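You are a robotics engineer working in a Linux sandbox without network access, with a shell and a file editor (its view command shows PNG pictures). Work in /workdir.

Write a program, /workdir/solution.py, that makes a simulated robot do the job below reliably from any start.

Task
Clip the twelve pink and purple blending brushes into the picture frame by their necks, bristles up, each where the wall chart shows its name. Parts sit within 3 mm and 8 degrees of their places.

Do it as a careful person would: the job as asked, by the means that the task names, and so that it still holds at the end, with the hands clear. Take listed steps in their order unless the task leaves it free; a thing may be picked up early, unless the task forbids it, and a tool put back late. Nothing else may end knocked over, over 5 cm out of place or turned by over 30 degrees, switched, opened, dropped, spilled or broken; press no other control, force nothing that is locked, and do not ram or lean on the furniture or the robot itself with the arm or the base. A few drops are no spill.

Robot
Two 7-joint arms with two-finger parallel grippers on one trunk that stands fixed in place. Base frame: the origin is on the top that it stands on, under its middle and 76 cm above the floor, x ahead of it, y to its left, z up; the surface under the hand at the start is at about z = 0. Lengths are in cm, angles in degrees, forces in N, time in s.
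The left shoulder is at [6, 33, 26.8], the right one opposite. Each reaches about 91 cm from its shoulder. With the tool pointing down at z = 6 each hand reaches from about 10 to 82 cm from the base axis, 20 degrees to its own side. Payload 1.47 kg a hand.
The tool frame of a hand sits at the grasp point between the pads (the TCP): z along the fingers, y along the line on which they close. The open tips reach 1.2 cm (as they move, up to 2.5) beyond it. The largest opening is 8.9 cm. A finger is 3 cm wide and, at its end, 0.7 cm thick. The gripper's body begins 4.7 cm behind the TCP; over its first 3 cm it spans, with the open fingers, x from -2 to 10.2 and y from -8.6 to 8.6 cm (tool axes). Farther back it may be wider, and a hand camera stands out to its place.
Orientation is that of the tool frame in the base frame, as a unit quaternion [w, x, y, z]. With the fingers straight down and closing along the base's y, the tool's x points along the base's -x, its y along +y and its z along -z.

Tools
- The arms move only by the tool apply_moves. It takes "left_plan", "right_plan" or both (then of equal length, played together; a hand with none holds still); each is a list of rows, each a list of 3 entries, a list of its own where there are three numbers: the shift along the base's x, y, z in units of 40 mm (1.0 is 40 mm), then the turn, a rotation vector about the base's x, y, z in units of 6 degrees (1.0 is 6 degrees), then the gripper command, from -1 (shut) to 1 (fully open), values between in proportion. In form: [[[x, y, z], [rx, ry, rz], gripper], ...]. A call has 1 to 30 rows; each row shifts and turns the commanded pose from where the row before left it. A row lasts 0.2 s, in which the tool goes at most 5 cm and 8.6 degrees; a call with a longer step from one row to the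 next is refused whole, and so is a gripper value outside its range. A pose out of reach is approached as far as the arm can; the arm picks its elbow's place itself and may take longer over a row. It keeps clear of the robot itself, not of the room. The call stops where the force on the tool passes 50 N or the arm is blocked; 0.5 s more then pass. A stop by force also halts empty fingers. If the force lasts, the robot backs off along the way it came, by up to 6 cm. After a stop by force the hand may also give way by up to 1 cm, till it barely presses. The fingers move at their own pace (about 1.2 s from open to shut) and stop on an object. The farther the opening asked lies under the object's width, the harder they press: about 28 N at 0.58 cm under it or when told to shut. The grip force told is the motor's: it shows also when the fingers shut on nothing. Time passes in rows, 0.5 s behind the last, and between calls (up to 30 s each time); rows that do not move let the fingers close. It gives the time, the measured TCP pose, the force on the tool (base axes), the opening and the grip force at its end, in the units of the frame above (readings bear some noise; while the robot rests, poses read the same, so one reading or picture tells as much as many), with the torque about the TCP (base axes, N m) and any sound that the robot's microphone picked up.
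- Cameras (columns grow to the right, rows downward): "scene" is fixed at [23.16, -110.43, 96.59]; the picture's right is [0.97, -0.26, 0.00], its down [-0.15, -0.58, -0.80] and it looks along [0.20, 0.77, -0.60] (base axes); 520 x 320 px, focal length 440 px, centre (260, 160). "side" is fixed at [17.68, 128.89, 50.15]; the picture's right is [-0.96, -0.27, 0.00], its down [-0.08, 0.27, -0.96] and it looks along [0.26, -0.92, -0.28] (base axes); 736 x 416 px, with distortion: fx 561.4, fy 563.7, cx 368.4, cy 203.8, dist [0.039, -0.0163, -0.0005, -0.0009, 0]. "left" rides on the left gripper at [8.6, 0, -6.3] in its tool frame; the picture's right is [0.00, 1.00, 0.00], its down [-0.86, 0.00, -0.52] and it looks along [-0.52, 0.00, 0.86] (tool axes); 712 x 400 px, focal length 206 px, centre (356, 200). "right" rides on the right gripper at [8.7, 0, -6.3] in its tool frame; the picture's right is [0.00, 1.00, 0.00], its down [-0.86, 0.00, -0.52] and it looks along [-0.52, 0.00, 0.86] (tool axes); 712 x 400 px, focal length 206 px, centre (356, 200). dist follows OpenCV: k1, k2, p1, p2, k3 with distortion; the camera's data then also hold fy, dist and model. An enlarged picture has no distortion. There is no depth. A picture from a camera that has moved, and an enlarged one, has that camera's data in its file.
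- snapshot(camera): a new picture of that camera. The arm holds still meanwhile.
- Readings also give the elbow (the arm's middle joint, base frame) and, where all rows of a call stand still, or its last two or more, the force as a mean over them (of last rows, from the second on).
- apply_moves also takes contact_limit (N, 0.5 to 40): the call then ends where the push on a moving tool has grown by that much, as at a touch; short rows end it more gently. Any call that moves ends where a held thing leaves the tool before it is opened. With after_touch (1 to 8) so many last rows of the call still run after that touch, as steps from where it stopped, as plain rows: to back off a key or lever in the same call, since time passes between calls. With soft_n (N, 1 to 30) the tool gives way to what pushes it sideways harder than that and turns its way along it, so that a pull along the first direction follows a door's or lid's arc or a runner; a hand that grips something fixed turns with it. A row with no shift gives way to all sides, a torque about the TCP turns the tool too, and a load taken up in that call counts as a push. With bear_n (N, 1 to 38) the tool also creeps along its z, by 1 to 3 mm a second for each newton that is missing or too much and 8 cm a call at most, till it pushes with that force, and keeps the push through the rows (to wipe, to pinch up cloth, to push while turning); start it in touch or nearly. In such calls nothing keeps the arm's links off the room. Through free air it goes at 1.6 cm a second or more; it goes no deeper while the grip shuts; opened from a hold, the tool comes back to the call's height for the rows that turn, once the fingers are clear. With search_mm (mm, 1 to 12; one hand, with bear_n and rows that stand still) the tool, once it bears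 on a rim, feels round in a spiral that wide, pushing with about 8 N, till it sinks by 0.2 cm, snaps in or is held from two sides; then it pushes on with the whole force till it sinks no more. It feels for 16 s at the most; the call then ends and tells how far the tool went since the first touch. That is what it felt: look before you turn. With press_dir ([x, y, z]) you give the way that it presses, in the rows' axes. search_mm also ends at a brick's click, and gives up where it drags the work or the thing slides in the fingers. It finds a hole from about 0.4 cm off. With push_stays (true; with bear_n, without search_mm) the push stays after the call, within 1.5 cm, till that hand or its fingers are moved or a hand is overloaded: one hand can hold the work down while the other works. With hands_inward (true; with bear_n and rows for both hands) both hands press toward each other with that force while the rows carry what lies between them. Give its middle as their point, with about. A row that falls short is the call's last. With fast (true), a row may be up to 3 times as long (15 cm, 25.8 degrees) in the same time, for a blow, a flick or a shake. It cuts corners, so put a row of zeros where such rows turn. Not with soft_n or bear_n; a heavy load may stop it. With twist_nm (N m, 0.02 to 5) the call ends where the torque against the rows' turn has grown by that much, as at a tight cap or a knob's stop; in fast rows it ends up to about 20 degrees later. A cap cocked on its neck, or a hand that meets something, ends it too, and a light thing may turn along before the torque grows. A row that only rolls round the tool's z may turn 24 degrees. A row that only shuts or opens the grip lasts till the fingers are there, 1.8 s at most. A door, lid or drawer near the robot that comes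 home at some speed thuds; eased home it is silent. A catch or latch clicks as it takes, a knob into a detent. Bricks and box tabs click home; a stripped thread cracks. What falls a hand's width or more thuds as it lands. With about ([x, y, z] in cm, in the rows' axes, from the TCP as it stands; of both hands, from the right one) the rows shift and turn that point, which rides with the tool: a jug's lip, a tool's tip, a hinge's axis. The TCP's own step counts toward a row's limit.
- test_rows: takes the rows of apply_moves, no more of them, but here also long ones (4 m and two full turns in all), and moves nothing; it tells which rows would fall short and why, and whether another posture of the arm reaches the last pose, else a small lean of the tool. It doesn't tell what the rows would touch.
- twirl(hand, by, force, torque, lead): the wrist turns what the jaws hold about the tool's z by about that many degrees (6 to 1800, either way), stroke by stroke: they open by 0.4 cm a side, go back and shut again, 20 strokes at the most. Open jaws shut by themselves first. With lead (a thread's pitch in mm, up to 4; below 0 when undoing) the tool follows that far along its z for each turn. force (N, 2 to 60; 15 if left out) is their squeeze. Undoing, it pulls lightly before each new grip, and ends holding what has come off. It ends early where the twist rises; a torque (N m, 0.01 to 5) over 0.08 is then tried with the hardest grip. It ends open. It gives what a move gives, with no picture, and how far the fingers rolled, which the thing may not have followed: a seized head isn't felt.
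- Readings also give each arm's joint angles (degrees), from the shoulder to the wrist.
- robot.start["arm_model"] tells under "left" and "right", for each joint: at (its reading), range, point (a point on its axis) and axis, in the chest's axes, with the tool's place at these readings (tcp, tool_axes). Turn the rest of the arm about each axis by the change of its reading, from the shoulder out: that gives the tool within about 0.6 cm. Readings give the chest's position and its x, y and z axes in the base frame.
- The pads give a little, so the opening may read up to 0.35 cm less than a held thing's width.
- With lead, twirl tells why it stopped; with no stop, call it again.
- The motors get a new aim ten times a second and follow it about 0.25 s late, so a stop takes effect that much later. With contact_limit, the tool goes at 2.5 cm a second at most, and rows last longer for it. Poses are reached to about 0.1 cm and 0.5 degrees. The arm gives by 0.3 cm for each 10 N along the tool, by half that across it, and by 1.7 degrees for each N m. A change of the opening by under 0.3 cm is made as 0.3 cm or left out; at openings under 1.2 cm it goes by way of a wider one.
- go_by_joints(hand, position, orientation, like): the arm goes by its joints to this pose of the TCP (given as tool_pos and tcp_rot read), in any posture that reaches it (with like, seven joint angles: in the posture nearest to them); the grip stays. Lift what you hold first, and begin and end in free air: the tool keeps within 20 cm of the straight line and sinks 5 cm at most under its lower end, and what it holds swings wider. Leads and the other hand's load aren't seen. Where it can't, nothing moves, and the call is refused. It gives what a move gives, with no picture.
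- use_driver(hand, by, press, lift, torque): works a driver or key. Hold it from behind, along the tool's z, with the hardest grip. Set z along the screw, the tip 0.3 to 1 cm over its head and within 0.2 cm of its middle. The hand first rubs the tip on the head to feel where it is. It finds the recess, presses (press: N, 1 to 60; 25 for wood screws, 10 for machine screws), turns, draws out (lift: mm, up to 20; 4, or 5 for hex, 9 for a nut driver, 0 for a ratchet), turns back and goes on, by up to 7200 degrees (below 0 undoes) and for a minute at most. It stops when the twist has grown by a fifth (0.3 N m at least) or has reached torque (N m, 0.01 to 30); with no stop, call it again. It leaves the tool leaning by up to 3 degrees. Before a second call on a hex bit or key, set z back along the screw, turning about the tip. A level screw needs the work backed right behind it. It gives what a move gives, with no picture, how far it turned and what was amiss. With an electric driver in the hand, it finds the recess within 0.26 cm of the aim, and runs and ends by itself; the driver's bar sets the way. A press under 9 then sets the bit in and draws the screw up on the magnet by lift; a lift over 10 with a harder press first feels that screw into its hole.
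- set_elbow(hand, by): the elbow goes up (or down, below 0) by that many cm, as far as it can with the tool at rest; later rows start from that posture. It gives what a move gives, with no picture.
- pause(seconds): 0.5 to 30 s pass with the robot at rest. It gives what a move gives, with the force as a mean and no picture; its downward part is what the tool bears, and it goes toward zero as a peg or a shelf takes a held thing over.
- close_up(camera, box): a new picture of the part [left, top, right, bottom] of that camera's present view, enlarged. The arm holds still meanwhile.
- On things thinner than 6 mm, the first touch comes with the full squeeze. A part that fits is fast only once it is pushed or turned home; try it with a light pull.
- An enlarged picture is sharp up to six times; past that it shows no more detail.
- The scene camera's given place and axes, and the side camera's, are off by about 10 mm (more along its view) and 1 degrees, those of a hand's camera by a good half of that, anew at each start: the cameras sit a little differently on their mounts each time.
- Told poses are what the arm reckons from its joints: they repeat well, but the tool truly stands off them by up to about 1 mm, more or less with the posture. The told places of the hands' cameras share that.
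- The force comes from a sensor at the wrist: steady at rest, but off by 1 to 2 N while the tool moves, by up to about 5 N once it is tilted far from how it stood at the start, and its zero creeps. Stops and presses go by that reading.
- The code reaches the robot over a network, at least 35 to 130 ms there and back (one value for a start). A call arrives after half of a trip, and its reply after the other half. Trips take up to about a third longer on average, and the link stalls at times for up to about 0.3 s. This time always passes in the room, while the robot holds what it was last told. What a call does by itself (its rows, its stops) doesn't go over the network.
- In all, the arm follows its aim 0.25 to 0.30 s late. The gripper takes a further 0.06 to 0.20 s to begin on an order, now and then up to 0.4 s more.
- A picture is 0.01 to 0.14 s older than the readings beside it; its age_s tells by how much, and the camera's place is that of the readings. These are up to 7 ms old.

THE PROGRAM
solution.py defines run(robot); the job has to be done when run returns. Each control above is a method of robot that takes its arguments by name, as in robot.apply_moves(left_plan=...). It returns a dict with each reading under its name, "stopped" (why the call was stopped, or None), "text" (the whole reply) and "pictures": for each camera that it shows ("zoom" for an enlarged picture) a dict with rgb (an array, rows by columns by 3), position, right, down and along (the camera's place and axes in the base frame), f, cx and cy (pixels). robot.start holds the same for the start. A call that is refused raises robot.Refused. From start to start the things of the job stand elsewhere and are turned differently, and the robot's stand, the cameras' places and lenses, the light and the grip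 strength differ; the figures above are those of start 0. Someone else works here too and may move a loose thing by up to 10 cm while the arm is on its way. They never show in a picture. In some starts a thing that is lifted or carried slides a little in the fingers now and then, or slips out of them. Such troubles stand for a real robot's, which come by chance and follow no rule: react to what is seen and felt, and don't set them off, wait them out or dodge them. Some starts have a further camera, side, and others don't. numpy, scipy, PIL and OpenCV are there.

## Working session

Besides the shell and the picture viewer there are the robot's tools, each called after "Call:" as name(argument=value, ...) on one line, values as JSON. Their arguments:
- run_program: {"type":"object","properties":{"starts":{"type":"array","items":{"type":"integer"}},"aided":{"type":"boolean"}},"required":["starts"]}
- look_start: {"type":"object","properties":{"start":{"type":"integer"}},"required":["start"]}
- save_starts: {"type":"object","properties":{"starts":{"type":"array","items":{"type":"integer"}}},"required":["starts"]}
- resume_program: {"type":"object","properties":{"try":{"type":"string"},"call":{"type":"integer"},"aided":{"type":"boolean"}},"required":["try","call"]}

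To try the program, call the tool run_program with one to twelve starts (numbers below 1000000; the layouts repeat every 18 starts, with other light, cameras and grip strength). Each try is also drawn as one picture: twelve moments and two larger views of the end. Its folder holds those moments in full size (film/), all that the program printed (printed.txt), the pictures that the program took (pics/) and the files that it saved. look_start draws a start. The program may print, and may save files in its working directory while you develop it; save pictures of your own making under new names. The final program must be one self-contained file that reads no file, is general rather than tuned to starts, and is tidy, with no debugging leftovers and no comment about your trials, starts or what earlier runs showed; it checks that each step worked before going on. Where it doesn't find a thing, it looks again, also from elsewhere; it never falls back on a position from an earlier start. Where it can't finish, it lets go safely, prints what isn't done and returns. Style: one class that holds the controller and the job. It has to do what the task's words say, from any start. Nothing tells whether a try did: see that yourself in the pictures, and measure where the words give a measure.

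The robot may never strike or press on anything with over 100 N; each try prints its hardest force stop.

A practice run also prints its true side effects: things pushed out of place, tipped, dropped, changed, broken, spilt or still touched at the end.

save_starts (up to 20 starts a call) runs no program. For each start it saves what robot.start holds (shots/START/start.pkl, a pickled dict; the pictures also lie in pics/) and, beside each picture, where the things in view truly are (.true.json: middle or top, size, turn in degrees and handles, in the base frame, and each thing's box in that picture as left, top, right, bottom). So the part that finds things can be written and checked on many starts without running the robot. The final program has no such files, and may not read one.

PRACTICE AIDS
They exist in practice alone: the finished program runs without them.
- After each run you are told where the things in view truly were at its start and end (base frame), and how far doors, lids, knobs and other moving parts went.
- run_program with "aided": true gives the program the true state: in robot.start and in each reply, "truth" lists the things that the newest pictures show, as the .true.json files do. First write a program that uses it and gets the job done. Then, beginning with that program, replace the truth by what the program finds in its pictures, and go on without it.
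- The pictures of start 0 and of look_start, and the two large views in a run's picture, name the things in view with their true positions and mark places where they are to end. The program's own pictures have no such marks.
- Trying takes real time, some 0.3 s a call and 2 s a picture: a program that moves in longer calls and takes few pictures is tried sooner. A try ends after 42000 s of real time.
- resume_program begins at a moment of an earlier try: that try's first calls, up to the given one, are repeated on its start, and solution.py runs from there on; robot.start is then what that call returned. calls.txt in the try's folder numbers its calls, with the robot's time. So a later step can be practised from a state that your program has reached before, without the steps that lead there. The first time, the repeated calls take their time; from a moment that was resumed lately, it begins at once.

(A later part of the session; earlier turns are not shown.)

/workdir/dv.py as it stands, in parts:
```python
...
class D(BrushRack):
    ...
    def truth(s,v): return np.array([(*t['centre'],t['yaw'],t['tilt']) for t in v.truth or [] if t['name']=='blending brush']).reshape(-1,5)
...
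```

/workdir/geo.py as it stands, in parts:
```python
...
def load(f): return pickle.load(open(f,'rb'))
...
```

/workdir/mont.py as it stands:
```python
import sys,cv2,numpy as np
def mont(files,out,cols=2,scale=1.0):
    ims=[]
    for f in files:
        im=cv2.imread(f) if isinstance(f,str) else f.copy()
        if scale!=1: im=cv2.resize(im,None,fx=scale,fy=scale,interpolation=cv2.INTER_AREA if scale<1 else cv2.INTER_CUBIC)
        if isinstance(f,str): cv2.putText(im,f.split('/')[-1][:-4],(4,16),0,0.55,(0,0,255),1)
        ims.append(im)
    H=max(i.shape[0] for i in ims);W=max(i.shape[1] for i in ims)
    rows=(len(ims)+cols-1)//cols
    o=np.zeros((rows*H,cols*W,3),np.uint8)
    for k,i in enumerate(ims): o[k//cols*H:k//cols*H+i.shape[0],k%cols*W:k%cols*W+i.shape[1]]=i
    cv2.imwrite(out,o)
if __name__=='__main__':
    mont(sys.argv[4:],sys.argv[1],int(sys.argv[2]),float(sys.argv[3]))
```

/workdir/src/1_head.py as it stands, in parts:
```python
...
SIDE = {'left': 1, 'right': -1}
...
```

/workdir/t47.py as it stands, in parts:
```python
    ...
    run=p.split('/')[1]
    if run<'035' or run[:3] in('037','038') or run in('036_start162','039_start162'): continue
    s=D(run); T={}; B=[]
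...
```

```bash
cd /workdir && sed -i "s/if run<'035' or/if run<sys.argv[1] or/" t47.py && python t47.py 044; grep -n "TROUBLE\|FILL\|SLIP\|SHORT\|MISS\|BY JOINTS\|STOP" runs/044_start177/log.txt | cut -c1-230 | head -70
```

```text
32
mean [0.03 0.05 0.03 0.02 0.04] sd [0.06 0.07 0.06 0.1  0.66]
0 4 [ 0.    0.01  0.01 -0.1  -0.94] [0.04 0.04 0.04 0.   0.35]
5 4 [0.03 0.1  0.03 0.1  0.43] [0.   0.07 0.   0.07 0.23]
6 4 [0.   0.02 0.01 0.02 0.18] [0.08 0.05 0.08 0.08 0.7 ]
7 4 [0.   0.06 0.01 0.1  0.31] [0.08 0.07 0.08 0.07 0.37]
8 4 [ 0.05  0.04  0.06 -0.    0.18] [0.04 0.07 0.04 0.07 0.66]
9 4 [ 0.03  0.03  0.03 -0.02  0.06] [0.07 0.03 0.07 0.04 0.61]
10 4 [ 0.05  0.04  0.06 -0.03 -0.32] [0.04 0.07 0.04 0.08 0.5 ]
11 4 [0.08 0.06 0.08 0.1  0.43] [0.05 0.07 0.05 0.07 0.36]
[0.1  0.14 0.15 0.15]
[[  5.     0.03   0.2    0.03   0.2    0.6  176.  ]
 [  8.     0.13   0.15   0.13   0.1    0.64 175.  ]
 [  7.    -0.07   0.15  -0.07   0.2    0.14 175.  ]
 [ 11.     0.13   0.15   0.13   0.2    0.14 175.  ]
 [  6.    -0.07  -0.05  -0.07  -0.1    0.94 177.  ]
 [ 11.     0.13   0.1    0.13   0.1    0.94 177.  ]
 [  7.     0.13   0.1    0.13   0.1    0.94 177.  ]
 [  9.    -0.07   0.01  -0.07  -0.1    0.1  176.  ]]
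21:143s [186] v44 FILL 0 True frame [45.   9.2  0.9 -0.1  0.   0. ]
25:  154s v47 TROUBLE the brush has tipped in the fingers
27:   SHORT lay_down left [  34.   37.   14. -173.    0.    0.] [  33.   39.    3. -180.   30.   -0.] left hand would fall short: row 3, 4 (row 3: the arm would meet the robot's body; short by 5.8 cm and 0.0 degrees; another postu
65:252s [427] v73 FILL 1 True frame [45.06  9.34  0.9  -0.1   0.    0.  ]
85:312s [526] v86 FILL 2 True frame [45.08  9.26  0.9   0.21  0.    0.  ]
88:   SHORT lay_down left [ 16.  43.   9. 111.  35.   0.] [ 33.  39.   3. 180.  35.  -0.] left hand would fall short: row 4, 5, 6 (row 4: the arm would meet the robot's body; short by 4.6 cm and 30.0 degrees; another posture of th
89:   SHORT lay_down left [ 16.  43.   9. 111.  35.   0.] [18. 60.  3. 90. 35. -0.] left hand would fall short: row 4, 5, 6, 7, 8 (row 4: the arm would meet the robot's body; short by 0.7 cm and 18.0 degrees; another posture of th
90:   SHORT lay_down left [ 16.  43.   9. 111.  35.   0.] [ 31.  32.   3. 180.  35.  -0.] left hand would fall short: row 3, 4, 5, 6, 7 (row 3: the arm would meet the robot's body; short by 0.7 cm and 2.0 degrees; no clear posture
91:   SHORT lay_down left [ 16.  43.   9. 111.  35.   0.] [ 49.  32.   3. 180.  35.  -0.] left hand would fall short: row 3, 4 (row 3: the arm would meet the robot's body; short by 2.1 cm and 4.0 degrees; another posture of the ar
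92:   SHORT lay_down left [ 16.  43.   9. 111.  35.   0.] [16. 56.  3. 90. 35. -0.] left hand would fall short: row 4, 5, 6, 7, 8 (row 4: the arm would meet the robot's body; short by 0.7 cm and 18.0 degrees; another posture of th
93:   SHORT lay_down left [ 16.  43.   9. 111.  35.   0.] [ 33.  39.   3. 180.  35.  -0.] left hand would fall short: row 4, 5, 6 (row 4: the arm would meet the robot's body; short by 4.6 cm and 30.0 degrees; another posture of th
94:   SHORT lay_down left [ 16.  43.   9. 111.  35.   0.] [18. 60.  3. 90. 35. -0.] left hand would fall short: row 4, 5, 6, 7, 8 (row 4: the arm would meet the robot's body; short by 0.7 cm and 18.0 degrees; another posture of th
95:   SHORT lay_down left [ 16.  43.   9. 111.  35.   0.] [ 31.  32.   3. 180.  35.  -0.] left hand would fall short: row 3, 4, 5, 6, 7 (row 3: the arm would meet the robot's body; short by 0.7 cm and 2.0 degrees; no clear posture
96:   SHORT lay_down left [ 16.  43.   9. 111.  35.   0.] [ 49.  32.   3. 180.  35.  -0.] left hand would fall short: row 3, 4 (row 3: the arm would meet the robot's body; short by 2.1 cm and 4.0 degrees; another posture of the ar
97:   SHORT lay_down left [ 16.  43.   9. 111.  35.   0.] [16. 56.  3. 90. 35. -0.] left hand would fall short: row 4, 5, 6, 7, 8 (row 4: the arm would meet the robot's body; short by 0.7 cm and 18.0 degrees; another posture of th
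101:   SHORT lay_down left [ 15.  45.   9. 110.  35.  -0.] [18. 61.  3. 90. 35. -0.] left hand would fall short: row 3, 4, 5, 6, 7 (row 3: the arm would meet the robot's body; short by 0.4 cm and 12.0 degrees; another posture of t
102:   SHORT lay_down left [ 15.  45.   9. 110.  35.  -0.] [ 32.  39.   3. 180.  35.  -0.] left hand would fall short: row 3, 4, 5, 6 (row 3: the arm would meet the robot's body; short by 5.1 cm and 28.0 degrees; another posture o
103:   SHORT lay_down left [ 15.  45.   9. 110.  35.  -0.] [ 48.  32.   3. 180.  35.  -0.] left hand would fall short: row 2, 3, 4, 5 (row 2: the arm would meet the robot's body; short by 1.8 cm and 3.0 degrees; another posture of
104:   SHORT lay_down left [ 15.  45.   9. 110.  35.  -0.] [16. 57.  3. 90. 35. -0.] left hand would fall short: row 3, 4, 5, 6, 7 (row 3: the arm would meet the robot's body; short by 0.4 cm and 12.0 degrees; another posture of t
105:   SHORT lay_down left [ 15.  45.   9. 110.  35.  -0.] [ 30.  32.   3. 180.  35.  -0.] left hand would fall short: row 3, 4, 5, 6 (row 3: the arm would meet the robot's body; short by 9.3 cm and 35.0 degrees; no clear posture 
106:   SHORT lay_down left [ 15.  45.   9. 110.  35.  -0.] [18. 61.  3. 90. 35. -0.] left hand would fall short: row 3, 4, 5, 6, 7 (row 3: the arm would meet the robot's body; short by 0.4 cm and 12.0 degrees; another posture of t
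107:   SHORT lay_down left [ 15.  45.   9. 110.  35.  -0.] [ 32.  39.   3. 180.  35.  -0.] left hand would fall short: row 3, 4, 5, 6 (row 3: the arm would meet the robot's body; short by 5.1 cm and 28.0 degrees; another posture o
108:   SHORT lay_down left [ 15.  45.   9. 110.  35.  -0.] [ 48.  32.   3. 180.  35.  -0.] left hand would fall short: row 2, 3, 4, 5 (row 2: the arm would meet the robot's body; short by 1.8 cm and 3.0 degrees; another posture of
109:   SHORT lay_down left [ 15.  45.   9. 110.  35.  -0.] [16. 57.  3. 90. 35. -0.] left hand would fall short: row 3, 4, 5, 6, 7 (row 3: the arm would meet the robot's body; short by 0.4 cm and 12.0 degrees; another posture of t
110:   SHORT lay_down left [ 15.  45.   9. 110.  35.  -0.] [ 30.  32.   3. 180.  35.  -0.] left hand would fall short: row 3, 4, 5, 6 (row 3: the arm would meet the robot's body; short by 9.3 cm and 35.0 degrees; no clear posture 
112:  412s v95 TROUBLE the brush is out of reach
137:542s [1136] v114 FILL 6 True frame [45.    9.33  0.9   0.23  0.    0.  ]
163:626s [1326] v131 FILL 3 True frame [45.08  9.25  0.9   0.11  0.    0.  ]
177:660s [1433] v139 FILL 4 True frame [45.1   9.25  0.9   0.11  0.    0.  ]
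191:693s [1546] v147 FILL 5 True frame [45.12  9.25  0.9   0.11  0.    0.  ]
209:  769s v159 TROUBLE the brush does not sit in its place
225:838s [1912] v173 FILL 7 True frame [45.02  9.36  0.9   0.2   0.    0.  ]
273:  913s v197 TROUBLE the brush does not sit in its place
288:986s [2242] v211 FILL 8 True frame [45.1   9.34  0.9   0.23  0.    0.  ]
325:1079s [2510] v233 FILL 9 True frame [45.11  9.26  0.9   0.12  0.    0.  ]
349:1114s [2673] v244 FILL 10 True frame [45.17  9.26  0.9   0.12  0.    0.  ]
366:  1147s v253 TROUBLE the brush does not sit in its place
378:1232s [3054] v265 FILL 11 True frame [45.18  9.2   0.9   0.04  0.    0.  ]
```

```bash
cd /workdir && sed -n 85,137p runs/044_start177/log.txt | grep -v SHORT | cut -c1-260; grep -n "SLIP" -A12 runs/044_start175/log.txt | cut -c1-240 | head -40
```

```text
312s [526] v86 FILL 2 True frame [45.08  9.26  0.9   0.21  0.    0.  ]
   347s v89 take left [ 17.8   38.84   0.58 -68.76  -0.    -0.32] (-4.4, 180, 35) op 1.91 q 0.8
         true take [ 17.9  38.6   1.2 -69.    0. ] seen-true [-0.09  0.24 -0.    0.24]
      let go left [ 17.72  38.83   0.54 -69.47   0.18  -0.06] [  77.   16. -147.  172.   35.   57. -171.]
   379s v92 take left [ 17.67  38.79   0.58 -69.52  -0.    -0.18] (-6.0, 180, 35) op 1.58 q 0.83
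         true take [ 17.8  38.6   1.2 -69.    1. ] seen-true [-0.13  0.19 -0.   -0.52]
      let go left [ 17.72  38.74   0.62 -69.87  -0.23  -0.2 ] [  72.   12. -145.  169.   32.   57. -172.]
  412s v95 TROUBLE the brush is out of reach
   ELBOW 423.4 left [  76.   70. -125.  144.   51.   92.  -48.] [ 136.   33. -165.  149.    9.   64.   -9.]
    433s v98 examine [19.24 29.79] 14 []
    454s v101 examine [19.28 29.72] 3 [([19.3, 29.7, 0.7, -70.9, 0.2, 0.0], 0.73)]
         true exam [ 19.2  29.6   1.2 -71.    0. ] seen-true [0.06 0.1  0.12 0.11]
462s [944] v102 search(6, [19.24 29.79]) -> B[ 19.28  29.7    0.58 289.19  -0.    -0.  ]
   ELBOW 466.4 right [ 36. -55. -51. 146. -40.  79.  38.] [ -5. -34. -20. 149. -12.  64.  11.]
   495s v104 take left [ 19.27  29.7    0.58 -70.82  -0.     0.04] (1.0, 0, 35) op 0.76 q 0.78
         true take [ 19.3  29.6   1.2 -71.    1. ] seen-true [-0.03  0.1  -0.    0.18]
      let go left [37.99 38.98  0.59  0.07 -0.01 -0.21] [ 60.  65. -76. 120.  46.  89. 133.]
   ELBOW 507.4 left [ 52.  65. -75. 106.  44.  95. 137.] [ 17.  31. -26. 109.   8.  78. 166.]
   ELBOW 516.1 left [ 24. -66. -44. 175. -51.  58.  35.] [  1. -56. -17. 178. -21.  43.  14.]
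   523s v108 take left [38.04 38.97  0.58 -0.12  0.   -0.  ] (-3.7, 180, 0) op 1.85 q 0.75
         true take [38.1 38.9  1.2  0.   0. ] seen-true [-0.06  0.07  0.   -0.12]
      sight [-0.03 -2.64  3.   -0.92] frame+ [0.02 0.12] held [ -3.79  -0.13  -2.04 179.43   0.23   0.46] op 1.85 F [-0.6, -0.1, -0.5] Fh [-4.0, -3.6, 20.5] q [0.67 0.48]
         true  [37.3 15.9  5.1  0.   0. ] seen-true [-0.07  0.17  0.   -0.69]
      tip -0.59 F [-0.5, -0.4, 0.1] tool [  33.49   18.51    4.12 -179.08    0.45    0.46] q [ 30.  -7.  -3. 162.  -0.  24.  29.]
      sight [-0.04 -1.82  0.06 -0.21] frame+ [-0.    0.02] held [ -3.79  -0.11  -2.01 179.34  -0.36   0.46] op 1.85 F [-0.6, 0.0, -0.1] Fh [-3.9, -3.6, 21.0] q [0.72 0.66]
         true  [37.3 16.7  2.1  0.   0. ] seen-true [-0.08  0.18  0.06  0.03]
      push 0.03 F [-0.6, 0.0, -0.1]
      sight [ 0.05 -0.06  0.09  0.04] frame+ [-0.02  0.04] held [ -3.79  -0.09  -2.01 179.35  -0.36   0.46] op 1.85 F [-0.5, -0.2, 0.5] Fh [-3.4, -3.1, 20.3] q [0.44 0.62]
         true  [37.3 18.5  2.1  1.   1. ] seen-true [-0.02  0.17  0.09 -0.73]
      let go left [37.28 18.67  1.57  0.27 -0.02 -0.35] [ 30.  -5.  -3. 161.   2.  24.  27.]
      sight [-0.05 -0.05  0.    0.24] frame+ [ 0.02 -0.06] held [ -3.79  -0.09  -2.01 179.35  -0.36   0.46] op 2.51 F [-0.7, -0.2, -0.5] Fh [-3.3, -3.1, 20.6] q [0.52 0.45]
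         true  [37.3 18.5  2.1  1.   0. ] seen-true [-0.1   0.1   0.   -0.53]
542s [1136] v114 FILL 6 True frame [45.    9.33  0.9   0.23  0.    0.  ]
70:   SLIP 310.5 stopped in row 3 (right hand): the held thing left the tool; the commanded pose is now the measured one [ 55.84  23.52   4.24 -90.41 -11.93   0.78] [  33.54  -12.74    8.77 -171.62    0.09    0.35]
71-  310s v74 TROUBLE the brush slipped out of the fingers
72-    317s v77 examine [ 32.57 -12.9 ] 14 []
73-    334s v80 examine [ 30.46 -12.89] 3 [([30.5, -12.9, 0.6, 5.6, 0.3, -1.7], 0.59)]
74-         true exam [ 30.4 -12.9   1.2   6.    0. ] seen-true [ 0.06  0.03  0.02 -0.44]
75-346s [616] v82 search(3, [ 32.57 -12.9 ]) -> B[ 30.46 -12.87   0.58   5.83   0.    -0.  ]
76-   355s v83 take right [ 30.47 -12.93   0.58   5.39   0.     0.  ] (1.8, 180, 0) op 0.84 q 0.52
77-         true take [ 30.4 -12.9   1.2   5.    0. ] seen-true [ 0.07 -0.03 -0.    0.39]
78-      let go right [ 49.94 -18.04   0.57 -45.03  -0.04  -0.03] [ 31.  21. -14. 128.  10.  32.  55.]
79-   379s v86 take right [ 49.92 -18.04   0.58 -45.03  -0.     0.  ] (-3.7, 180, 0) op 1.85 q 0.68
80-         true take [ 49.9 -18.    1.2 -45.    0. ] seen-true [ 0.02 -0.04  0.   -0.03]
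81-      HANGS False v88 held [ -3.74   0.    -1.99 180.    -0.15  -0.06] true tilt 4.0
82-      sight [ 0.07 -2.72  3.11  0.13] frame+ [0.03 0.2 ] held [ -3.74   0.02  -1.99 179.73  -0.15  -0.06] op 1.85 F [0.0, 0.0, -0.3] Fh [-4.4, 0.2, 19.8] q [0.63 0.43]
```

```bash
cd /workdir && ls runs | awk -F'start' '{ if ($2 % 18 == 15) print }'; for r in runs/036_start159; do grep -n "take left \[ *1[5-9]" -B6 -A8 $r/log.txt | cut -c1-240; done; sed -n 66,88p runs/044_start177/log.txt | cut -c1-250; grep -n "" runs/044_start177/calls.txt | awk '{print}' | sed -n 1,3p | cut -c1-300
```

```text
022_start123
036_start159
044_start177
47-      sight [0.01 0.06 0.02 0.03] frame+ [-0.02 -0.02] held [ -3.67  -0.    -2.03 179.72   0.14   0.  ] op 1.85 F [0.2, 0.0, -0.2] Fh [-4.7, -2.2, 20.4] q [0.39 0.48]
48-         true  [52.7 10.6  2.1  0.   0. ] seen-true [-0.12  0.03  0.04  0.53]
49-      let go left [52.57 10.63  1.52  0.53  0.37  0.23] [ 23.  21.   5. 125.  -3.  34.  31.]
50-      sight [-0.07  0.04  0.   -0.14] frame+ [0.04 0.  ] held [ -3.67  -0.    -2.03 179.72   0.14   0.  ] op 2.52 F [0.4, -0.2, -0.3] Fh [-4.7, -2.7, 20.5] q [0.48 0.7 ]
51-         true  [52.7 10.6  2.1  0.   0. ] seen-true [-0.16  0.01  0.    0.36]
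52-211s [324] v63 FILL 2 True frame [44.88  9.13  0.9  -0.    0.    0.  ]
53:   246s v66 take left [ 17.75  38.74   0.58 -69.46   0.     0.13] (-6.0, 180, 20) op 1.78 q 0.82
54-         true take [ 17.9  38.6   1.2 -69.    0. ] seen-true [-0.15  0.14 -0.   -0.46]
55-      let go left [ 18.    55.01   0.58 -90.16   0.02   0.05] [  24.  -53.  -98.  143.  -50.   66. -122.]
56-   ELBOW 258.1 left [  27.  -53.  -95.  132.  -45.   74. -126.] [  51.  -13. -124.  135.   -6.   57. -158.]
57-   ELBOW 266.6 left [  60.   77. -130.  163.   49.   88.  -46.] [ 105.   51. -166.  168.   12.   63.  -11.]
58-      failed take left ((-3.7, 180, 0),) [ 17.95  54.91   0.58 270.44   0.     0.  ] [17.93 58.61  7.16 90.32 -0.08 -0.24]
59-  280s v69 TROUBLE the fingers did not get the brush
60-    289s v72 examine [17.95 54.91] 14 []
61-   ELBOW 298.3 left [  89.   75. -137.  168.   47.   78.  -39.] [ 127.   58. -172.  172.    9.   58.   -7.]
      sight [-0.04 -0.01  0.   -0.93] frame+ [0.02 0.06] held [ -3.67  -0.08  -2.14 179.71   0.35   0.11] op 8.88 F [-0.6, 0.3, 0.4] Fh [0.1, -0.1, 0.0] q [0.5  0.68]
         true  [52.6 19.5  2.1  2.   0. ] seen-true [-0.03  0.09  0.    0.14]
      sight [ 0.09 -0.03  0.   -0.24] frame+ [0. 0.] held [ -3.77   0.03  -2.1  178.18   0.86   0.37] op 8.88 F [-0.4, 0.3, -0.4] Fh [0.0, 0.1, -0.2] q [0.61 0.6 ]
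         true  [52.8 15.1  2.1  1.   0. ] seen-true [-0.08  0.11  0.   -0.17]
265s [440] v76 check_all() -> None
   ELBOW 269.6 left [ 153.   64. -143.  176.   45.   53.  -30.] [ 171.   57. -165.  178.   18.   43.  -11.]
   292s v80 take left [38.19 32.56  0.58 -7.57 -0.    0.  ] (-3.7, 180, 0) op 1.85 q 0.72
         true take [38.2 32.4  1.2 -9.   0. ] seen-true [-0.01  0.16  0.    1.43]
      sight [-0.2  -2.72  3.02 -1.46] frame+ [0.12 0.12] held [ -3.74  -0.06  -2.07 179.13  -0.13  -0.22] op 1.85 F [-0.7, 0.7, -0.4] Fh [-4.1, -2.3, 20.4] q [0.59 0.5 ]
         true  [52.6  8.1  5.  -1.   0. ] seen-true [-0.02  0.11  0.11  0.24]
      tip 0.01 F [-0.4, 0.1, -0.1] tool [  49.03   10.89    4.24 -178.62    0.     -0.23] q [ 158.  -31. -129.  123.  -37.   42.   54.]
      sight [ 0.03 -1.8   0.03 -0.03] frame+ [ 0.   -0.02] held [ -3.74  -0.02  -2.07 178.96  -0.12  -0.22] op 1.85 F [-0.6, 0.0, -0.1] Fh [-4.5, -2.7, 20.2] q [0.64 0.59]
         true  [52.8  8.9  2.1  1.   0. ] seen-true [-0.01  0.14  0.03 -0.33]
      push 0.07 F [-0.6, 0.0, -0.1]
      sight [-0.01  0.03  0.02 -0.19] frame+ [-0.02 -0.04] held [ -3.74  -0.02  -2.07 179.26  -0.12  -0.22] op 1.85 F [-0.9, 0.1, -0.3] Fh [-4.5, -2.7, 20.4] q [0.43 0.54]
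         true  [52.7 10.7  2.1  0.   0. ] seen-true [0.02 0.13 0.02 0.52]
      let go left [52.71 10.84  1.5   0.52  0.11  0.23] [ 158.  -33. -129.  123.  -39.   43.   56.]
      sight [-0.03  0.02  0.   -0.55] frame+ [0.02 0.  ] held [ -3.74  -0.02  -2.07 179.26  -0.12  -0.22] op 2.51 F [-0.6, 0.3, -0.5] Fh [-4.3, -2.5, 20.5] q [0.5 0.6]
         true  [52.7 10.7  2.1  0.   0. ] seen-true [0.01 0.15 0.   0.15]
312s [526] v86 FILL 2 True frame [45.08  9.26  0.9   0.21  0.    0.  ]
   347s v89 take left [ 17.8   38.84   0.58 -68.76  -0.    -0.32] (-4.4, 180, 35) op 1.91 q 0.8
         true take [ 17.9  38.6   1.2 -69.    0. ] seen-true [-0.09  0.24 -0.    0.24]
   SHORT lay_down left [ 16.  43.   9. 111.  35.   0.] [ 33.  39.   3. 180.  35.  -0.] left hand would fall short: row 4, 5, 6 (row 4: the arm would meet the robot's body; short by 4.6 cm and 30.0 degrees; another posture of the arm reaches the last 
1:1 0.1 s test_rows
2:2 5.9 s apply_moves
3:3 6.0 s test_rows
```

```bash
cd /workdir && python dv.py 044_start177 3 0.6 87-98 && echo ok; grep -n "^2[0-9][0-9] \|^3[0-9][0-9] " runs/044_start177/calls.txt | head -5 | cut -c1-200; wc -l runs/044_start177/calls.txt
```

```text
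ok
200:200 234.2 s apply_moves
201:201 235.4 s apply_moves
202:202 237.1 s apply_moves
203:203 238.6 s apply_moves
204:204 238.7 s close_up
1465 runs/044_start177/calls.txt
```

View /workdir/tmp/m.png

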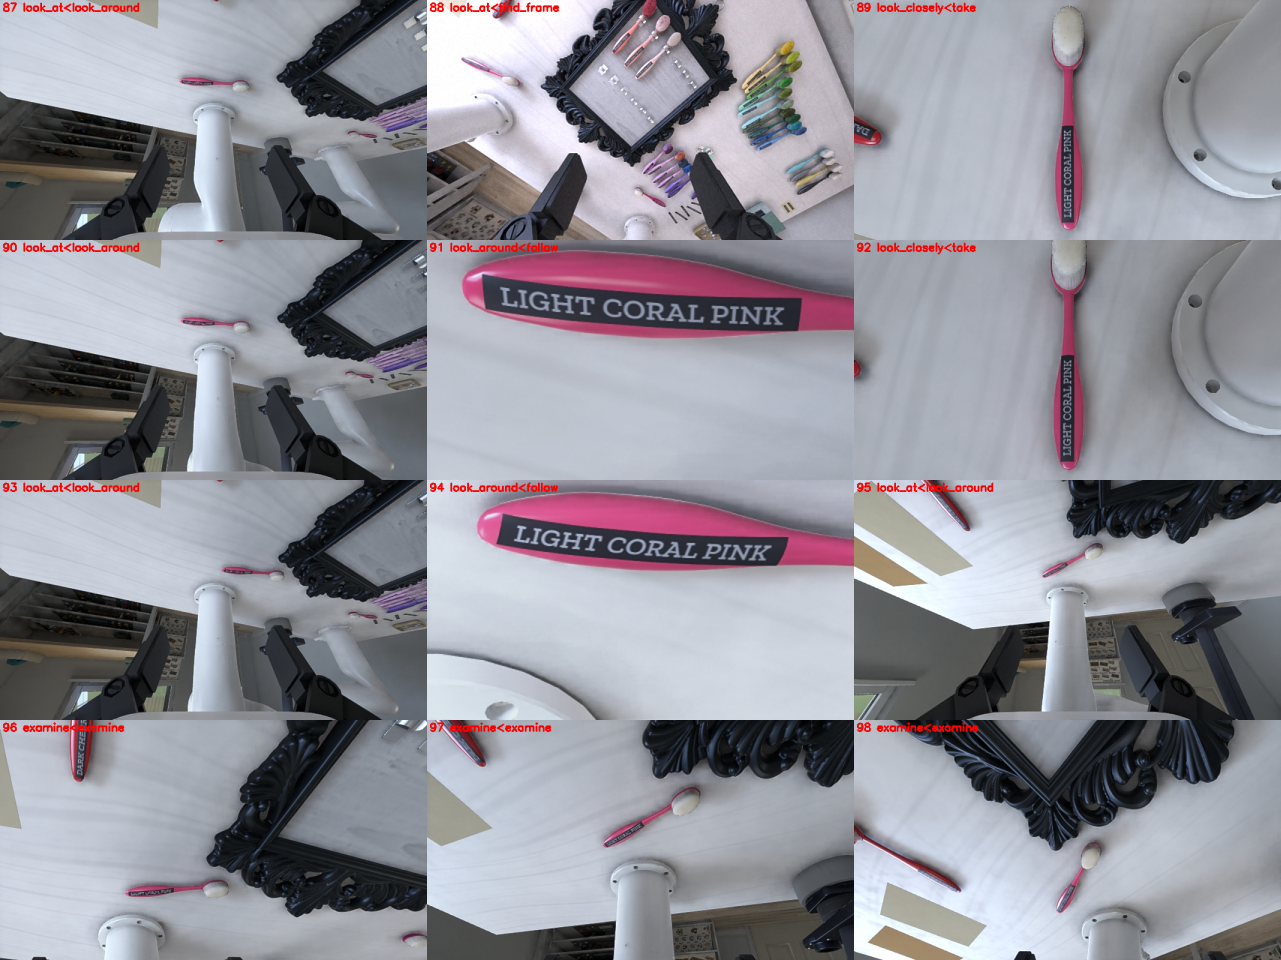

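```bash
cd /workdir && python - <<'EOF'
from dv import *
s=D('044_start177')
for d in s.V[38:112]:
    t=s.truth(SimpleNamespace(**d)); k=[x for x in t if x[0]<25 and x[1]>20]
    if d['hand']=='left': print(d['k'],round(d['clock']),d['tag'][:30],np.round(d['tool']),np.round(d['joints']),k)
EOF
python - <<'EOF'
import pickle,numpy as np
s=pickle.load(open('/workdir/shots/1000/start.pkl','rb'))
for h in('left','right'): print(s['arm_model'][h]['range'])
print(s['arm_model']['left'])
EOF
```

```text
38 118 look_closely<take [ 30.  41.   8. 179.  -0.   0.] [  7. -32. -30. 170. -24.  41.  -2.] [array([ 17.9,  38.6,   1.2, -69. ,   0. ])]
39 124 hangs<hangs [ 34.  41.   9. 179.   0.   0.] [ 13. -25. -32. 164. -20.  39.  -2.] [array([ 17.9,  38.6,   1.2, -69. ,   0. ])]
40 127 hangs<hangs [  49.   17.    7. -178.   -0.    0.] [ 34.  14. -13. 130.   5.  37.  19.] [array([ 17.9,  38.6,   1.2, -69. ,   0. ])]
41 127 sight<sight [  49.   17.    7. -178.   -0.    0.] [ 34.  14. -13. 130.   5.  37.  19.] [array([ 17.9,  38.6,   1.2, -69. ,   0. ])]
42 136 sight<sight [  49.   17.    4. -178.    0.    0.] [ 33.  17. -12. 132.   7.  32.  17.] [array([ 17.9,  38.6,   1.2, -69. ,   0. ])]
43 140 sight<sight [  49.   19.    4. -178.    0.    0.] [ 31.  16. -13. 133.   7.  31.  15.] [array([ 17.9,  38.6,   1.2, -69. ,   0. ])]
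44 143 sight<sight [  45.   19.    9. -178.    0.    0.] [ 33.   3. -14. 139.   1.  38.  21.] [array([ 17.9,  38.6,   1.2, -69. ,   0. ])]
45 145 look_at<look_around [  31.   36.   14. -173.   15.   -0.] [  7. -59. -21. 178. -26.  46.  17.] [array([ 17.9,  38.6,   1.2, -69. ,   0. ])]
46 148 look_closely<take [  31.   36.    8. -172.   -0.   -0.] [ 14. -31. -26. 170. -21.  40.  15.] [array([ 17.9,  38.6,   1.2, -69. ,   0. ])]
47 154 hangs<hangs [  34.   37.    9. -173.    0.    0.] [ 19. -24. -29. 164. -19.  39.  14.] [array([ 17.9,  38.6,   1.2, -69. ,   0. ])]
48 154 hangs<hangs [  34.   37.    9. -173.    0.    0.] [ 19. -24. -29. 164. -19.  39.  14.] [array([ 17.9,  38.6,   1.2, -69. ,   0. ])]
49 171 examine<examine [  55.   45.   16. -166.   15.    0.] [ 114.   -4. -128.  132.   -6.   31.    5.] [array([ 17.9,  38.6,   1.2, -69. ,   0. ])]
50 173 examine<examine [  47.   37.   16. -175.   16.   -0.] [ 130.   19. -133.  148.   26.   32.  -19.] [array([ 17.9,  38.6,   1.2, -69. ,   0. ])]
51 174 examine<examine [ 56.  31.  16. 177.  15.   0.] [ 123.   -5. -120.  131.   -8.   32.    6.] [array([ 17.9,  38.6,   1.2, -69. ,   0. ])]
52 188 examine<examine [  64.   45.    9. -168.   37.    0.] [ 154.  -26. -175.  117.  -97.   -4.   88.] [array([ 17.9,  38.6,   1.2, -69. ,   0. ])]
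53 191 examine<examine [  60.   38.   11. -175.   15.    0.] [ 126.  -24. -130.  123.  -34.   30.   24.] [array([ 17.9,  38.6,   1.2, -69. ,   0. ])]
54 193 examine<examine [ 65.  32.   9. 179.  37.   0.] [ 148.  -28. -154.  118.  -98.    4.   83.] [array([ 17.9,  38.6,   1.2, -69. ,   0. ])]
55 209 look_at<look_around [  63.   38.   12. -175.   28.   -0.] [ 123.  -24. -131.  125.  -55.   17.   41.] [array([ 17.9,  38.6,   1.2, -69. ,   0. ])]
56 209 look_around<follow [  63.   38.   12. -175.   28.   -0.] [ 123.  -24. -131.  125.  -55.   17.   41.] [array([ 17.9,  38.6,   1.2, -69. ,   0. ])]
57 209 look_around<follow [  63.   38.   12. -175.   28.   -0.] [ 123.  -24. -131.  125.  -55.   17.   41.] [array([ 17.9,  38.6,   1.2, -69. ,   0. ])]
58 209 look_around<follow [  63.   38.   12. -175.   28.   -0.] [ 123.  -24. -131.  125.  -55.   17.   41.] [array([ 17.9,  38.6,   1.2, -69. ,   0. ])]
59 209 look_around<follow [  63.   38.   12. -175.   28.   -0.] [ 123.  -24. -131.  125.  -55.   17.   41.] [array([ 17.9,  38.6,   1.2, -69. ,   0. ])]
60 209 look_around<follow [  63.   38.   12. -175.   28.   -0.] [ 123.  -24. -131.  125.  -55.   17.   41.] [array([ 17.9,  38.6,   1.2, -69. ,   0. ])]
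61 209 look_around<follow [  63.   38.   12. -175.   28.   -0.] [ 123.  -24. -131.  125.  -55.   17.   41.] [array([ 17.9,  38.6,   1.2, -69. ,   0. ])]
62 214 look_at<look_around [  53.   37.   14. -175.   15.    0.] [ 136.    0. -141.  139.    1.   26.   -1.] [array([ 17.9,  38.6,   1.2, -69. ,   0. ])]
63 218 look_closely<take [60. 45.  8. 90. -0. -1.] [ 133.  -32. -142.  108.  -25.   49.  -86.] [array([ 17.9,  38.6,   1.2, -69. ,   0. ])]
64 226 hangs<hangs [60. 42.  9. 90.  0.  0.] [ 136.  -30. -141.  108.  -24.   51.  -83.] [array([ 17.9,  38.6,   1.2, -69. ,   0. ])]
65 229 hangs<hangs [  49.   13.    7. -179.   -0.    0.] [ 157.  -24. -131.  126.  -27.   41.   45.] [array([ 17.9,  38.6,   1.2, -69. ,   0. ])]
66 229 sight<sight [  49.   13.    7. -179.   -0.    0.] [ 157.  -24. -131.  126.  -27.   41.   45.] [array([ 17.9,  38.6,   1.2, -69. ,   0. ])]
67 239 sight<sight [  49.   13.    4. -180.    1.    0.] [ 158.  -27. -133.  127.  -33.   37.   49.] [array([ 17.9,  38.6,   1.2, -69. ,   0. ])]
68 242 sight<sight [ 49.  15.   4. 179.   1.   1.] [ 155.  -26. -132.  129.  -33.   36.   46.] [array([ 17.9,  38.6,   1.2, -69. ,   0. ])]
69 246 sight<sight [  49.   15.    4. -177.    1.    0.] [ 154.  -26. -133.  129.  -33.   36.   49.] [array([ 17.9,  38.6,   1.2, -69. ,   0. ])]
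70 247 sight<sight [  49.   15.    4. -177.    1.    0.] [ 154.  -26. -133.  129.  -33.   36.   49.] [array([ 17.9,  38.6,   1.2, -69. ,   0. ])]
71 248 sight<sight [  49.   15.    4. -178.    1.    0.] [ 154.  -26. -132.  129.  -33.   36.   48.] [array([ 17.9,  38.6,   1.2, -69. ,   0. ])]
72 249 sight<sight [  49.   15.    4. -177.    1.    0.] [ 154.  -26. -133.  129.  -33.   36.   49.] [array([ 17.9,  38.6,   1.2, -69. ,   0. ])]
73 252 sight<sight [  45.   15.    9. -177.    1.    0.] [ 142.  -11. -118.  136.  -16.   38.   39.] [array([ 17.9,  38.6,   1.2, -69. ,   0. ])]
74 260 look_at<find_frame [ 39.  13.  30. 149.  15.  -0.] [ 156.   43. -137.  136.   35.   67.  -29.] [array([ 17.9,  38.6,   1.2, -69. ,   0. ])]
75 263 sight<sight [  45.   19.    9. -177.   -0.    0.] [ 98.  19. -79. 137.  28.  43.   2.] [array([ 17.9,  38.6,   1.2, -69. ,   0. ])]
76 265 sight<sight [  45.   15.    9. -179.   -0.   -0.] [ 97.  20. -73. 134.  29.  44.   4.] [array([ 17.9,  38.6,   1.2, -69. ,   0. ])]
77 267 look_at<look_around [ 31.  33.  14. 179.  16.   0.] [ 153.   64. -143.  176.   45.   53.  -30.] [array([ 17.9,  38.6,   1.2, -69. ,   0. ])]
78 267 look_around<follow [ 31.  33.  14. 179.  16.   0.] [ 153.   64. -143.  176.   45.   53.  -30.] [array([ 17.9,  38.6,   1.2, -69. ,   0. ])]
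80 288 look_closely<take [ 31.  33.   8. 172.  -0.  -0.] [ 147.   35. -140.  169.   32.   44.  -31.] [array([ 17.9,  38.6,   1.2, -69. ,   0. ])]
81 294 hangs<hangs [ 34.  33.   9. 172.  -0.  -0.] [ 141.   28. -136.  163.   29.   42.  -29.] [array([ 17.9,  38.6,   1.2, -69. ,   0. ])]
82 296 hangs<hangs [  49.    8.    7. -180.    0.   -0.] [ 159.  -30. -126.  120.  -35.   46.   55.] [array([ 17.9,  38.6,   1.2, -69. ,   0. ])]
83 296 sight<sight [  49.    8.    7. -180.    0.   -0.] [ 159.  -30. -126.  120.  -35.   46.   55.] [array([ 17.9,  38.6,   1.2, -69. ,   0. ])]
84 306 sight<sight [  49.    9.    4. -178.    0.   -0.] [ 161.  -34. -130.  121.  -39.   43.   58.] [array([ 17.9,  38.6,   1.2, -69. ,   0. ])]
85 309 sight<sight [  49.   11.    4. -179.   -0.   -0.] [ 158.  -33. -129.  123.  -39.   43.   56.] [array([ 17.9,  38.6,   1.2, -69. ,   0. ])]
86 312 sight<sight [  46.   11.    9. -179.   -0.   -0.] [ 148.  -20. -117.  129.  -27.   45.   50.] [array([ 17.9,  38.6,   1.2, -69. ,   0. ])]
87 316 look_at<look_around [  24.   42.   20. -154.  -24.    0.] [ 125.   34. -154.  148.   10.   87.  -13.] [array([ 17.9,  38.6,   1.2, -69. ,   0. ])]
89 342 look_closely<take [ 14.  49.   6. 111.  35.  -0.] [  72.   12. -153.  162.   24.   63. -169.] [array([ 17.9,  38.6,   1.2, -69. ,   0. ])]
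90 362 look_at<look_around [  24.   42.   20. -154.  -24.    0.] [  78.   67. -122.  144.   34.  105.  -49.] [array([ 17.8,  38.6,   1.2, -70. ,   0. ])]
91 362 look_around<follow [  24.   42.   20. -154.  -24.    0.] [  78.   67. -122.  144.   34.  105.  -49.] [array([ 17.8,  38.6,   1.2, -70. ,   0. ])]
92 373 look_closely<take [ 14.  50.   6. 110.  35.  -0.] [  66.    9. -149.  159.   22.   63. -170.] [array([ 17.8,  38.6,   1.2, -70. ,   0. ])]
93 395 look_at<look_around [  24.   42.   20. -154.  -24.   -0.] [  77.   69. -121.  144.   34.  106.  -50.] [array([ 19.2,  29.6,   1.2, -71. ,   0. ])]
94 395 look_around<follow [  24.   42.   20. -154.  -24.   -0.] [  77.   69. -121.  144.   34.  106.  -50.] [array([ 19.2,  29.6,   1.2, -71. ,   0. ])]
95 398 look_at<look_around [ 26.  28.  20. 166. -23.  -0.] [ 111.   80. -121.  144.   39.  113.  -57.] [array([ 19.2,  29.6,   1.2, -71. ,   0. ])]
96 425 examine<examine [  26.   38.   20. -166.  -14.   -0.] [ 135.   45. -153.  153.   15.   83.  -18.] [array([ 19.2,  29.6,   1.2, -71. ,   0. ])]
97 427 examine<examine [ 26.  28.  23. 166. -29.   0.] [ 146.   37. -139.  141.   14.   98.  -21.] [array([ 19.2,  29.6,   1.2, -71. ,   0. ])]
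98 433 examine<examine [ 22.  19.  20. 139. -15.  -0.] [ 159.   63. -132.  151.   32.   95.  -40.] [array([ 19.2,  29.6,   1.2, -71. ,   0. ])]
99 450 examine<examine [  26.   38.   16. -167.  -20.    1.] [ 118.   44. -135.  154.   24.   82.  -26.] [array([ 19.2,  29.6,   1.2, -71. ,   0. ])]
100 452 examine<examine [ 26.  28.  19. 166. -36.  -1.] [ 127.   39. -120.  141.   19.   97.  -27.] [array([ 19.2,  29.6,   1.2, -71. ,   0. ])]
101 454 examine<examine [ 22.  19.  16. 139. -20.   0.] [ 158.   56. -124.  153.   33.   90.  -38.] [array([ 19.2,  29.6,   1.2, -71. ,   0. ])]
102 462 look_at<look_around [ 26.  28.  20. 166. -23.   0.] [ 137.   48. -132.  148.   23.   93.  -31.] [array([ 19.2,  29.6,   1.2, -71. ,   0. ])]
104 490 look_closely<take [ 22.  23.   6. -71.  35.  -0.] [148.  64. -90. 155.  44.  79. 115.] [array([ 19.2,  29.6,   1.2, -71. ,   0. ])]
105 514 look_at<look_around [  31.   38.   14. -169.   15.   -0.] [ 24. -66. -44. 175. -51.  58.  35.] []
106 514 look_around<follow [  31.   38.   14. -169.   15.   -0.] [ 24. -66. -44. 175. -51.  58.  35.] []
107 514 look_around<follow [  31.   38.   14. -169.   15.   -0.] [ 24. -66. -44. 175. -51.  58.  35.] []
108 518 look_closely<take [ 31.  39.   8. 179.   0.  -0.] [  8. -30. -27. 170. -21.  40.   0.] []
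109 525 hangs<hangs [ 34.  39.   9. 180.   0.   0.] [ 12. -23. -27. 163. -16.  39.  -1.] []
110 527 hangs<hangs [ 33.  16.   7. 180.   0.   0.] [ 33.  -9.  -1. 158.  -0.  31.  32.] []
111 527 sight<sight [ 33.  16.   7. 180.   0.   0.] [ 33.  -9.  -1. 158.  -0.  31.  32.] []
[[-175.0, 175.0], [-116.0, 118.0], [-175.0, 175.0], [-3.0, 181.0], [-175.0, 175.0], [-95.0, 178.0], [-175.0, 175.0]]
[[-175.0, 175.0], [-116.0, 118.0], [-175.0, 175.0], [-3.0, 181.0], [-175.0, 175.0], [-95.0, 178.0], [-175.0, 175.0]]
{'at': [-103.88, -22.55, 85.2, 105.89, 23.12, 77.22, 155.48], 'range': [[-175.0, 175.0], [-116.0, 118.0], [-175.0, 175.0], [-3.0, 181.0], [-175.0, 175.0], [-95.0, 178.0], [-175.0, 175.0]], 'point': [[6.0, 33.0, 0.0], [6.0, 33.0, 0.0], [8.7, 22.09, 27.06], [13.68, 23.74, 27.23], [46.77, 35.47, 26.58], [46.77, 35.47, 26.58], [53.68, 38.61, 16.88]], 'axis': [[0.0, 0.0, -1.0], [-0.9708, -0.2398, 0.0], [-0.092, 0.3723, -0.9235], [-0.302, 0.8734, 0.3822], [-0.8874, -0.404, 0.2219], [-0.4144, 0.9101, -0.0008], [0.0003, 0.001, 1.0]], 'slides': [False, False, False, False, False, False, False], 'tcp': [53.68, 38.59, 1.9], 'tool_axes': [[-1.0, 0.0006, 0.0003], [0.0006, 1.0, -0.001], [-0.0003, -0.001, -1.0]]}
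```

```bash
cd /workdir && cat > t49.py <<'EOF'
from dv import *
for p in sorted(glob.glob('runs/0[34]*/dev.pkl')):
    run=p.split('/')[1]
    try: s=D(run)
    except Exception as e: print(run,e); continue
    out=[]
    for h in SIDE:
        V=[d for d in s.V if d['hand']==h and 'joints' in d]
        m=[d['k'] for d in V if abs(d['joints'][2])>100]
        if m: out.append(f'{h} {len(m)}/{len(V)} v{m[0]}-{m[-1]}')
    print(run,int(run.split('start')[1])%18,out)
EOF
python t49.py; cat mkresume.py; sed -n 52,100p runs/036_start159/log.txt | grep -v "sight\|true  " | cut -c1-220
```

```text
031_start144 0 []
033_start148 4 []
033_start149 5 []
033_start150 6 []
033_start151 7 ['left 5/64 v74-88']
033_start152 8 ['left 36/174 v270-320']
033_start153 9 []
034_start152 8 []
035_start149 5 ['left 5/66 v80-95']
035_start152 8 []
035_start154 10 []
035_start155 11 []
035_start156 12 []
035_start157 13 []
036_start158 14 []
036_start159 15 ['left 21/80 v67-91']
036_start160 16 []
036_start161 17 []
036_start162 0 []
036_start163 1 ['left 33/143 v238-279']
037_start162 0 []
038_start162 0 []
039_start162 0 ['right 7/124 v162-192']
039_start163 1 []
039_start164 2 []
039_start165 3 []
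042_start162 0 ['right 5/111 v62-75']
042_start166 4 []
042_start167 5 ['right 5/176 v0-4']
042_start168 6 []
044_start174 12 []
044_start175 13 []
044_start176 14 []
044_start177 15 ['left 50/158 v49-102']
# mkresume.py RUN view_k body.py -> tmp/res.py : dev addition that restores the state and runs body(s)
import sys,pickle,base64,glob,numpy as np
run,k,body=sys.argv[1],int(sys.argv[2]),sys.argv[3]
P=pickle.load(open(f'runs/{run}/dev.pkl','rb')); start=int(run.split('start')[1])
f=glob.glob(f'shots/{start}/start.pkl') or glob.glob('shots/*/start.pkl'); am=pickle.load(open(f[0],'rb'))['arm_model']
S=dict(mount=P['mount'],names=P['names'],frame=P['views'][k]['frame'],clips=P['clips'],free=P['free'].astype(np.float16),am=am)
import zlib
open('tmp/res.py','w').write('''
import base64, zlib
_S = pickle.loads(zlib.decompress(base64.b64decode(%r)))
def _resume(s):
    s.mount, s.names, s.frame, s.clips, s.free = _S['mount'], _S['names'], _S['frame'], _S['clips'], _S['free'].astype(np.float32)
    s.robot.start.setdefault('arm_model', _S['am']); s.legible = 0.64; s.last_seen = [None] * 12
    for h in SIDE: s.grip[h] = s.now[h + '_opening'] if s.now[h + '_grasp_force'] < 5 else 0.0
    body(s)
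Dev.do_job = _resume
''' % base64.b64encode(zlib.compress(pickle.dumps(S)))+open(body).read())
211s [324] v63 FILL 2 True frame [44.88  9.13  0.9  -0.    0.    0.  ]
   246s v66 take left [ 17.75  38.74   0.58 -69.46   0.     0.13] (-6.0, 180, 20) op 1.78 q 0.82
         true take [ 17.9  38.6   1.2 -69.    0. ] seen-true [-0.15  0.14 -0.   -0.46]
      let go left [ 18.    55.01   0.58 -90.16   0.02   0.05] [  24.  -53.  -98.  143.  -50.   66. -122.]
   ELBOW 258.1 left [  27.  -53.  -95.  132.  -45.   74. -126.] [  51.  -13. -124.  135.   -6.   57. -158.]
   ELBOW 266.6 left [  60.   77. -130.  163.   49.   88.  -46.] [ 105.   51. -166.  168.   12.   63.  -11.]
      failed take left ((-3.7, 180, 0),) [ 17.95  54.91   0.58 270.44   0.     0.  ] [17.93 58.61  7.16 90.32 -0.08 -0.24]
  280s v69 TROUBLE the fingers did not get the brush
    289s v72 examine [17.95 54.91] 14 []
   ELBOW 298.3 left [  89.   75. -137.  168.   47.   78.  -39.] [ 127.   58. -172.  172.    9.   58.   -7.]
    305s v75 examine [12.6 53.9] 3 [([12.6, 53.9, 0.7, -93.9, 0.2, -0.3], 0.75)]
         true exam [ 12.6  53.9   1.2 -94.    0. ] seen-true [0.04 0.   0.08 0.13]
309s [561] v77 search(6, [17.95 54.91]) -> B[ 12.57  53.75   0.58 266.2    0.     0.  ]
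   323s v78 take left [ 12.58  54.08   0.58 -93.89  -0.     0.  ] (-3.7, 180, 0) op 1.85 q 0.88
         true take [ 12.6  53.9   1.2 -93.    0. ] seen-true [-0.02  0.18 -0.   -0.89]
   ELBOW 325.9 left [  43.   65. -112.  164.   63.   72.  145.] [  75.   34. -144.  168.   29.   44.  170.]
      tip -0.24 F [0.1, -0.1, 0.6] tool [ 33.59  18.58   4.15 178.85  -0.23   0.  ] q [ 149.   13. -116.  160.   25.   28.    8.]
      push 0.09 F [0.1, 0.1, 0.3]
      let go left [37.14 18.51  1.52 -0.31  0.16 -0.39] [ 145.   11. -112.  160.   24.   27.   10.]
351s [668] v84 FILL 6 True frame [44.87  9.13  0.9   0.03  0.    0.  ]
   ELBOW 357.8 left [ 160.   37. -124.  162.   42.   49.   -0.] [ 170.   30. -134.  163.   32.   44.    7.]
369s [687] v89 check_all() -> None
   ELBOW 377.4 left [ 158.   41. -120.  162.   47.   52.   -3.] [ 174.   30. -138.  164.   30.   42.    9.]
   398s v92 take right [ 32.4  -12.96   0.58   8.95   0.    -0.  ] (1.0, 180, 0) op 1.07 q 0.58
         true take [ 32.5 -12.9   1.2   9.    0. ] seen-true [-0.1  -0.06 -0.   -0.05]
      let go right [ 47.98 -36.95   0.58  -0.12   0.09   0.03] [ 37.  20. -40. 136.  24.  30. -23.]
   417s v95 take right [ 47.96 -37.12   0.58  -0.    -0.     0.  ] (-3.7, 180, 0) op 1.89 q 0.7
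         true take [ 48.1 -37.1   1.2   1.    0. ] seen-true [-0.14 -0.02  0.   -1.  ]
      tip 0.1 F [-0.3, -0.4, 0.5] tool [ 48.93   6.23   4.23 177.94   0.47   0.56] q [ 68.  39. -30. 100.  24.  48.  30.]
```

```bash
cd /workdir && python - <<'EOF'
import cv2,numpy as np
a=cv2.imread('shots/1000/pics/000_side.png'); b=cv2.imread('shots/1000/pics/000_scene.png')
b=cv2.resize(b,None,fx=736/520,fy=736/520)
cv2.imwrite('tmp/m.png',cv2.resize(np.vstack([a,b]),None,fx=1.4,fy=1.4))
import json,glob
names={}
for f in glob.glob('shots/*/pics/*.true.json'):
    for t in json.load(open(f))['things']:
        if 'foot_top_z' in t and t['foot_top_z'][1]>3: names.setdefault(t['name'],set()).add((tuple(np.round(t['centre'][:2])),t['foot_top_z'][1]))
print(names)
EOF
```

```text
{}
```

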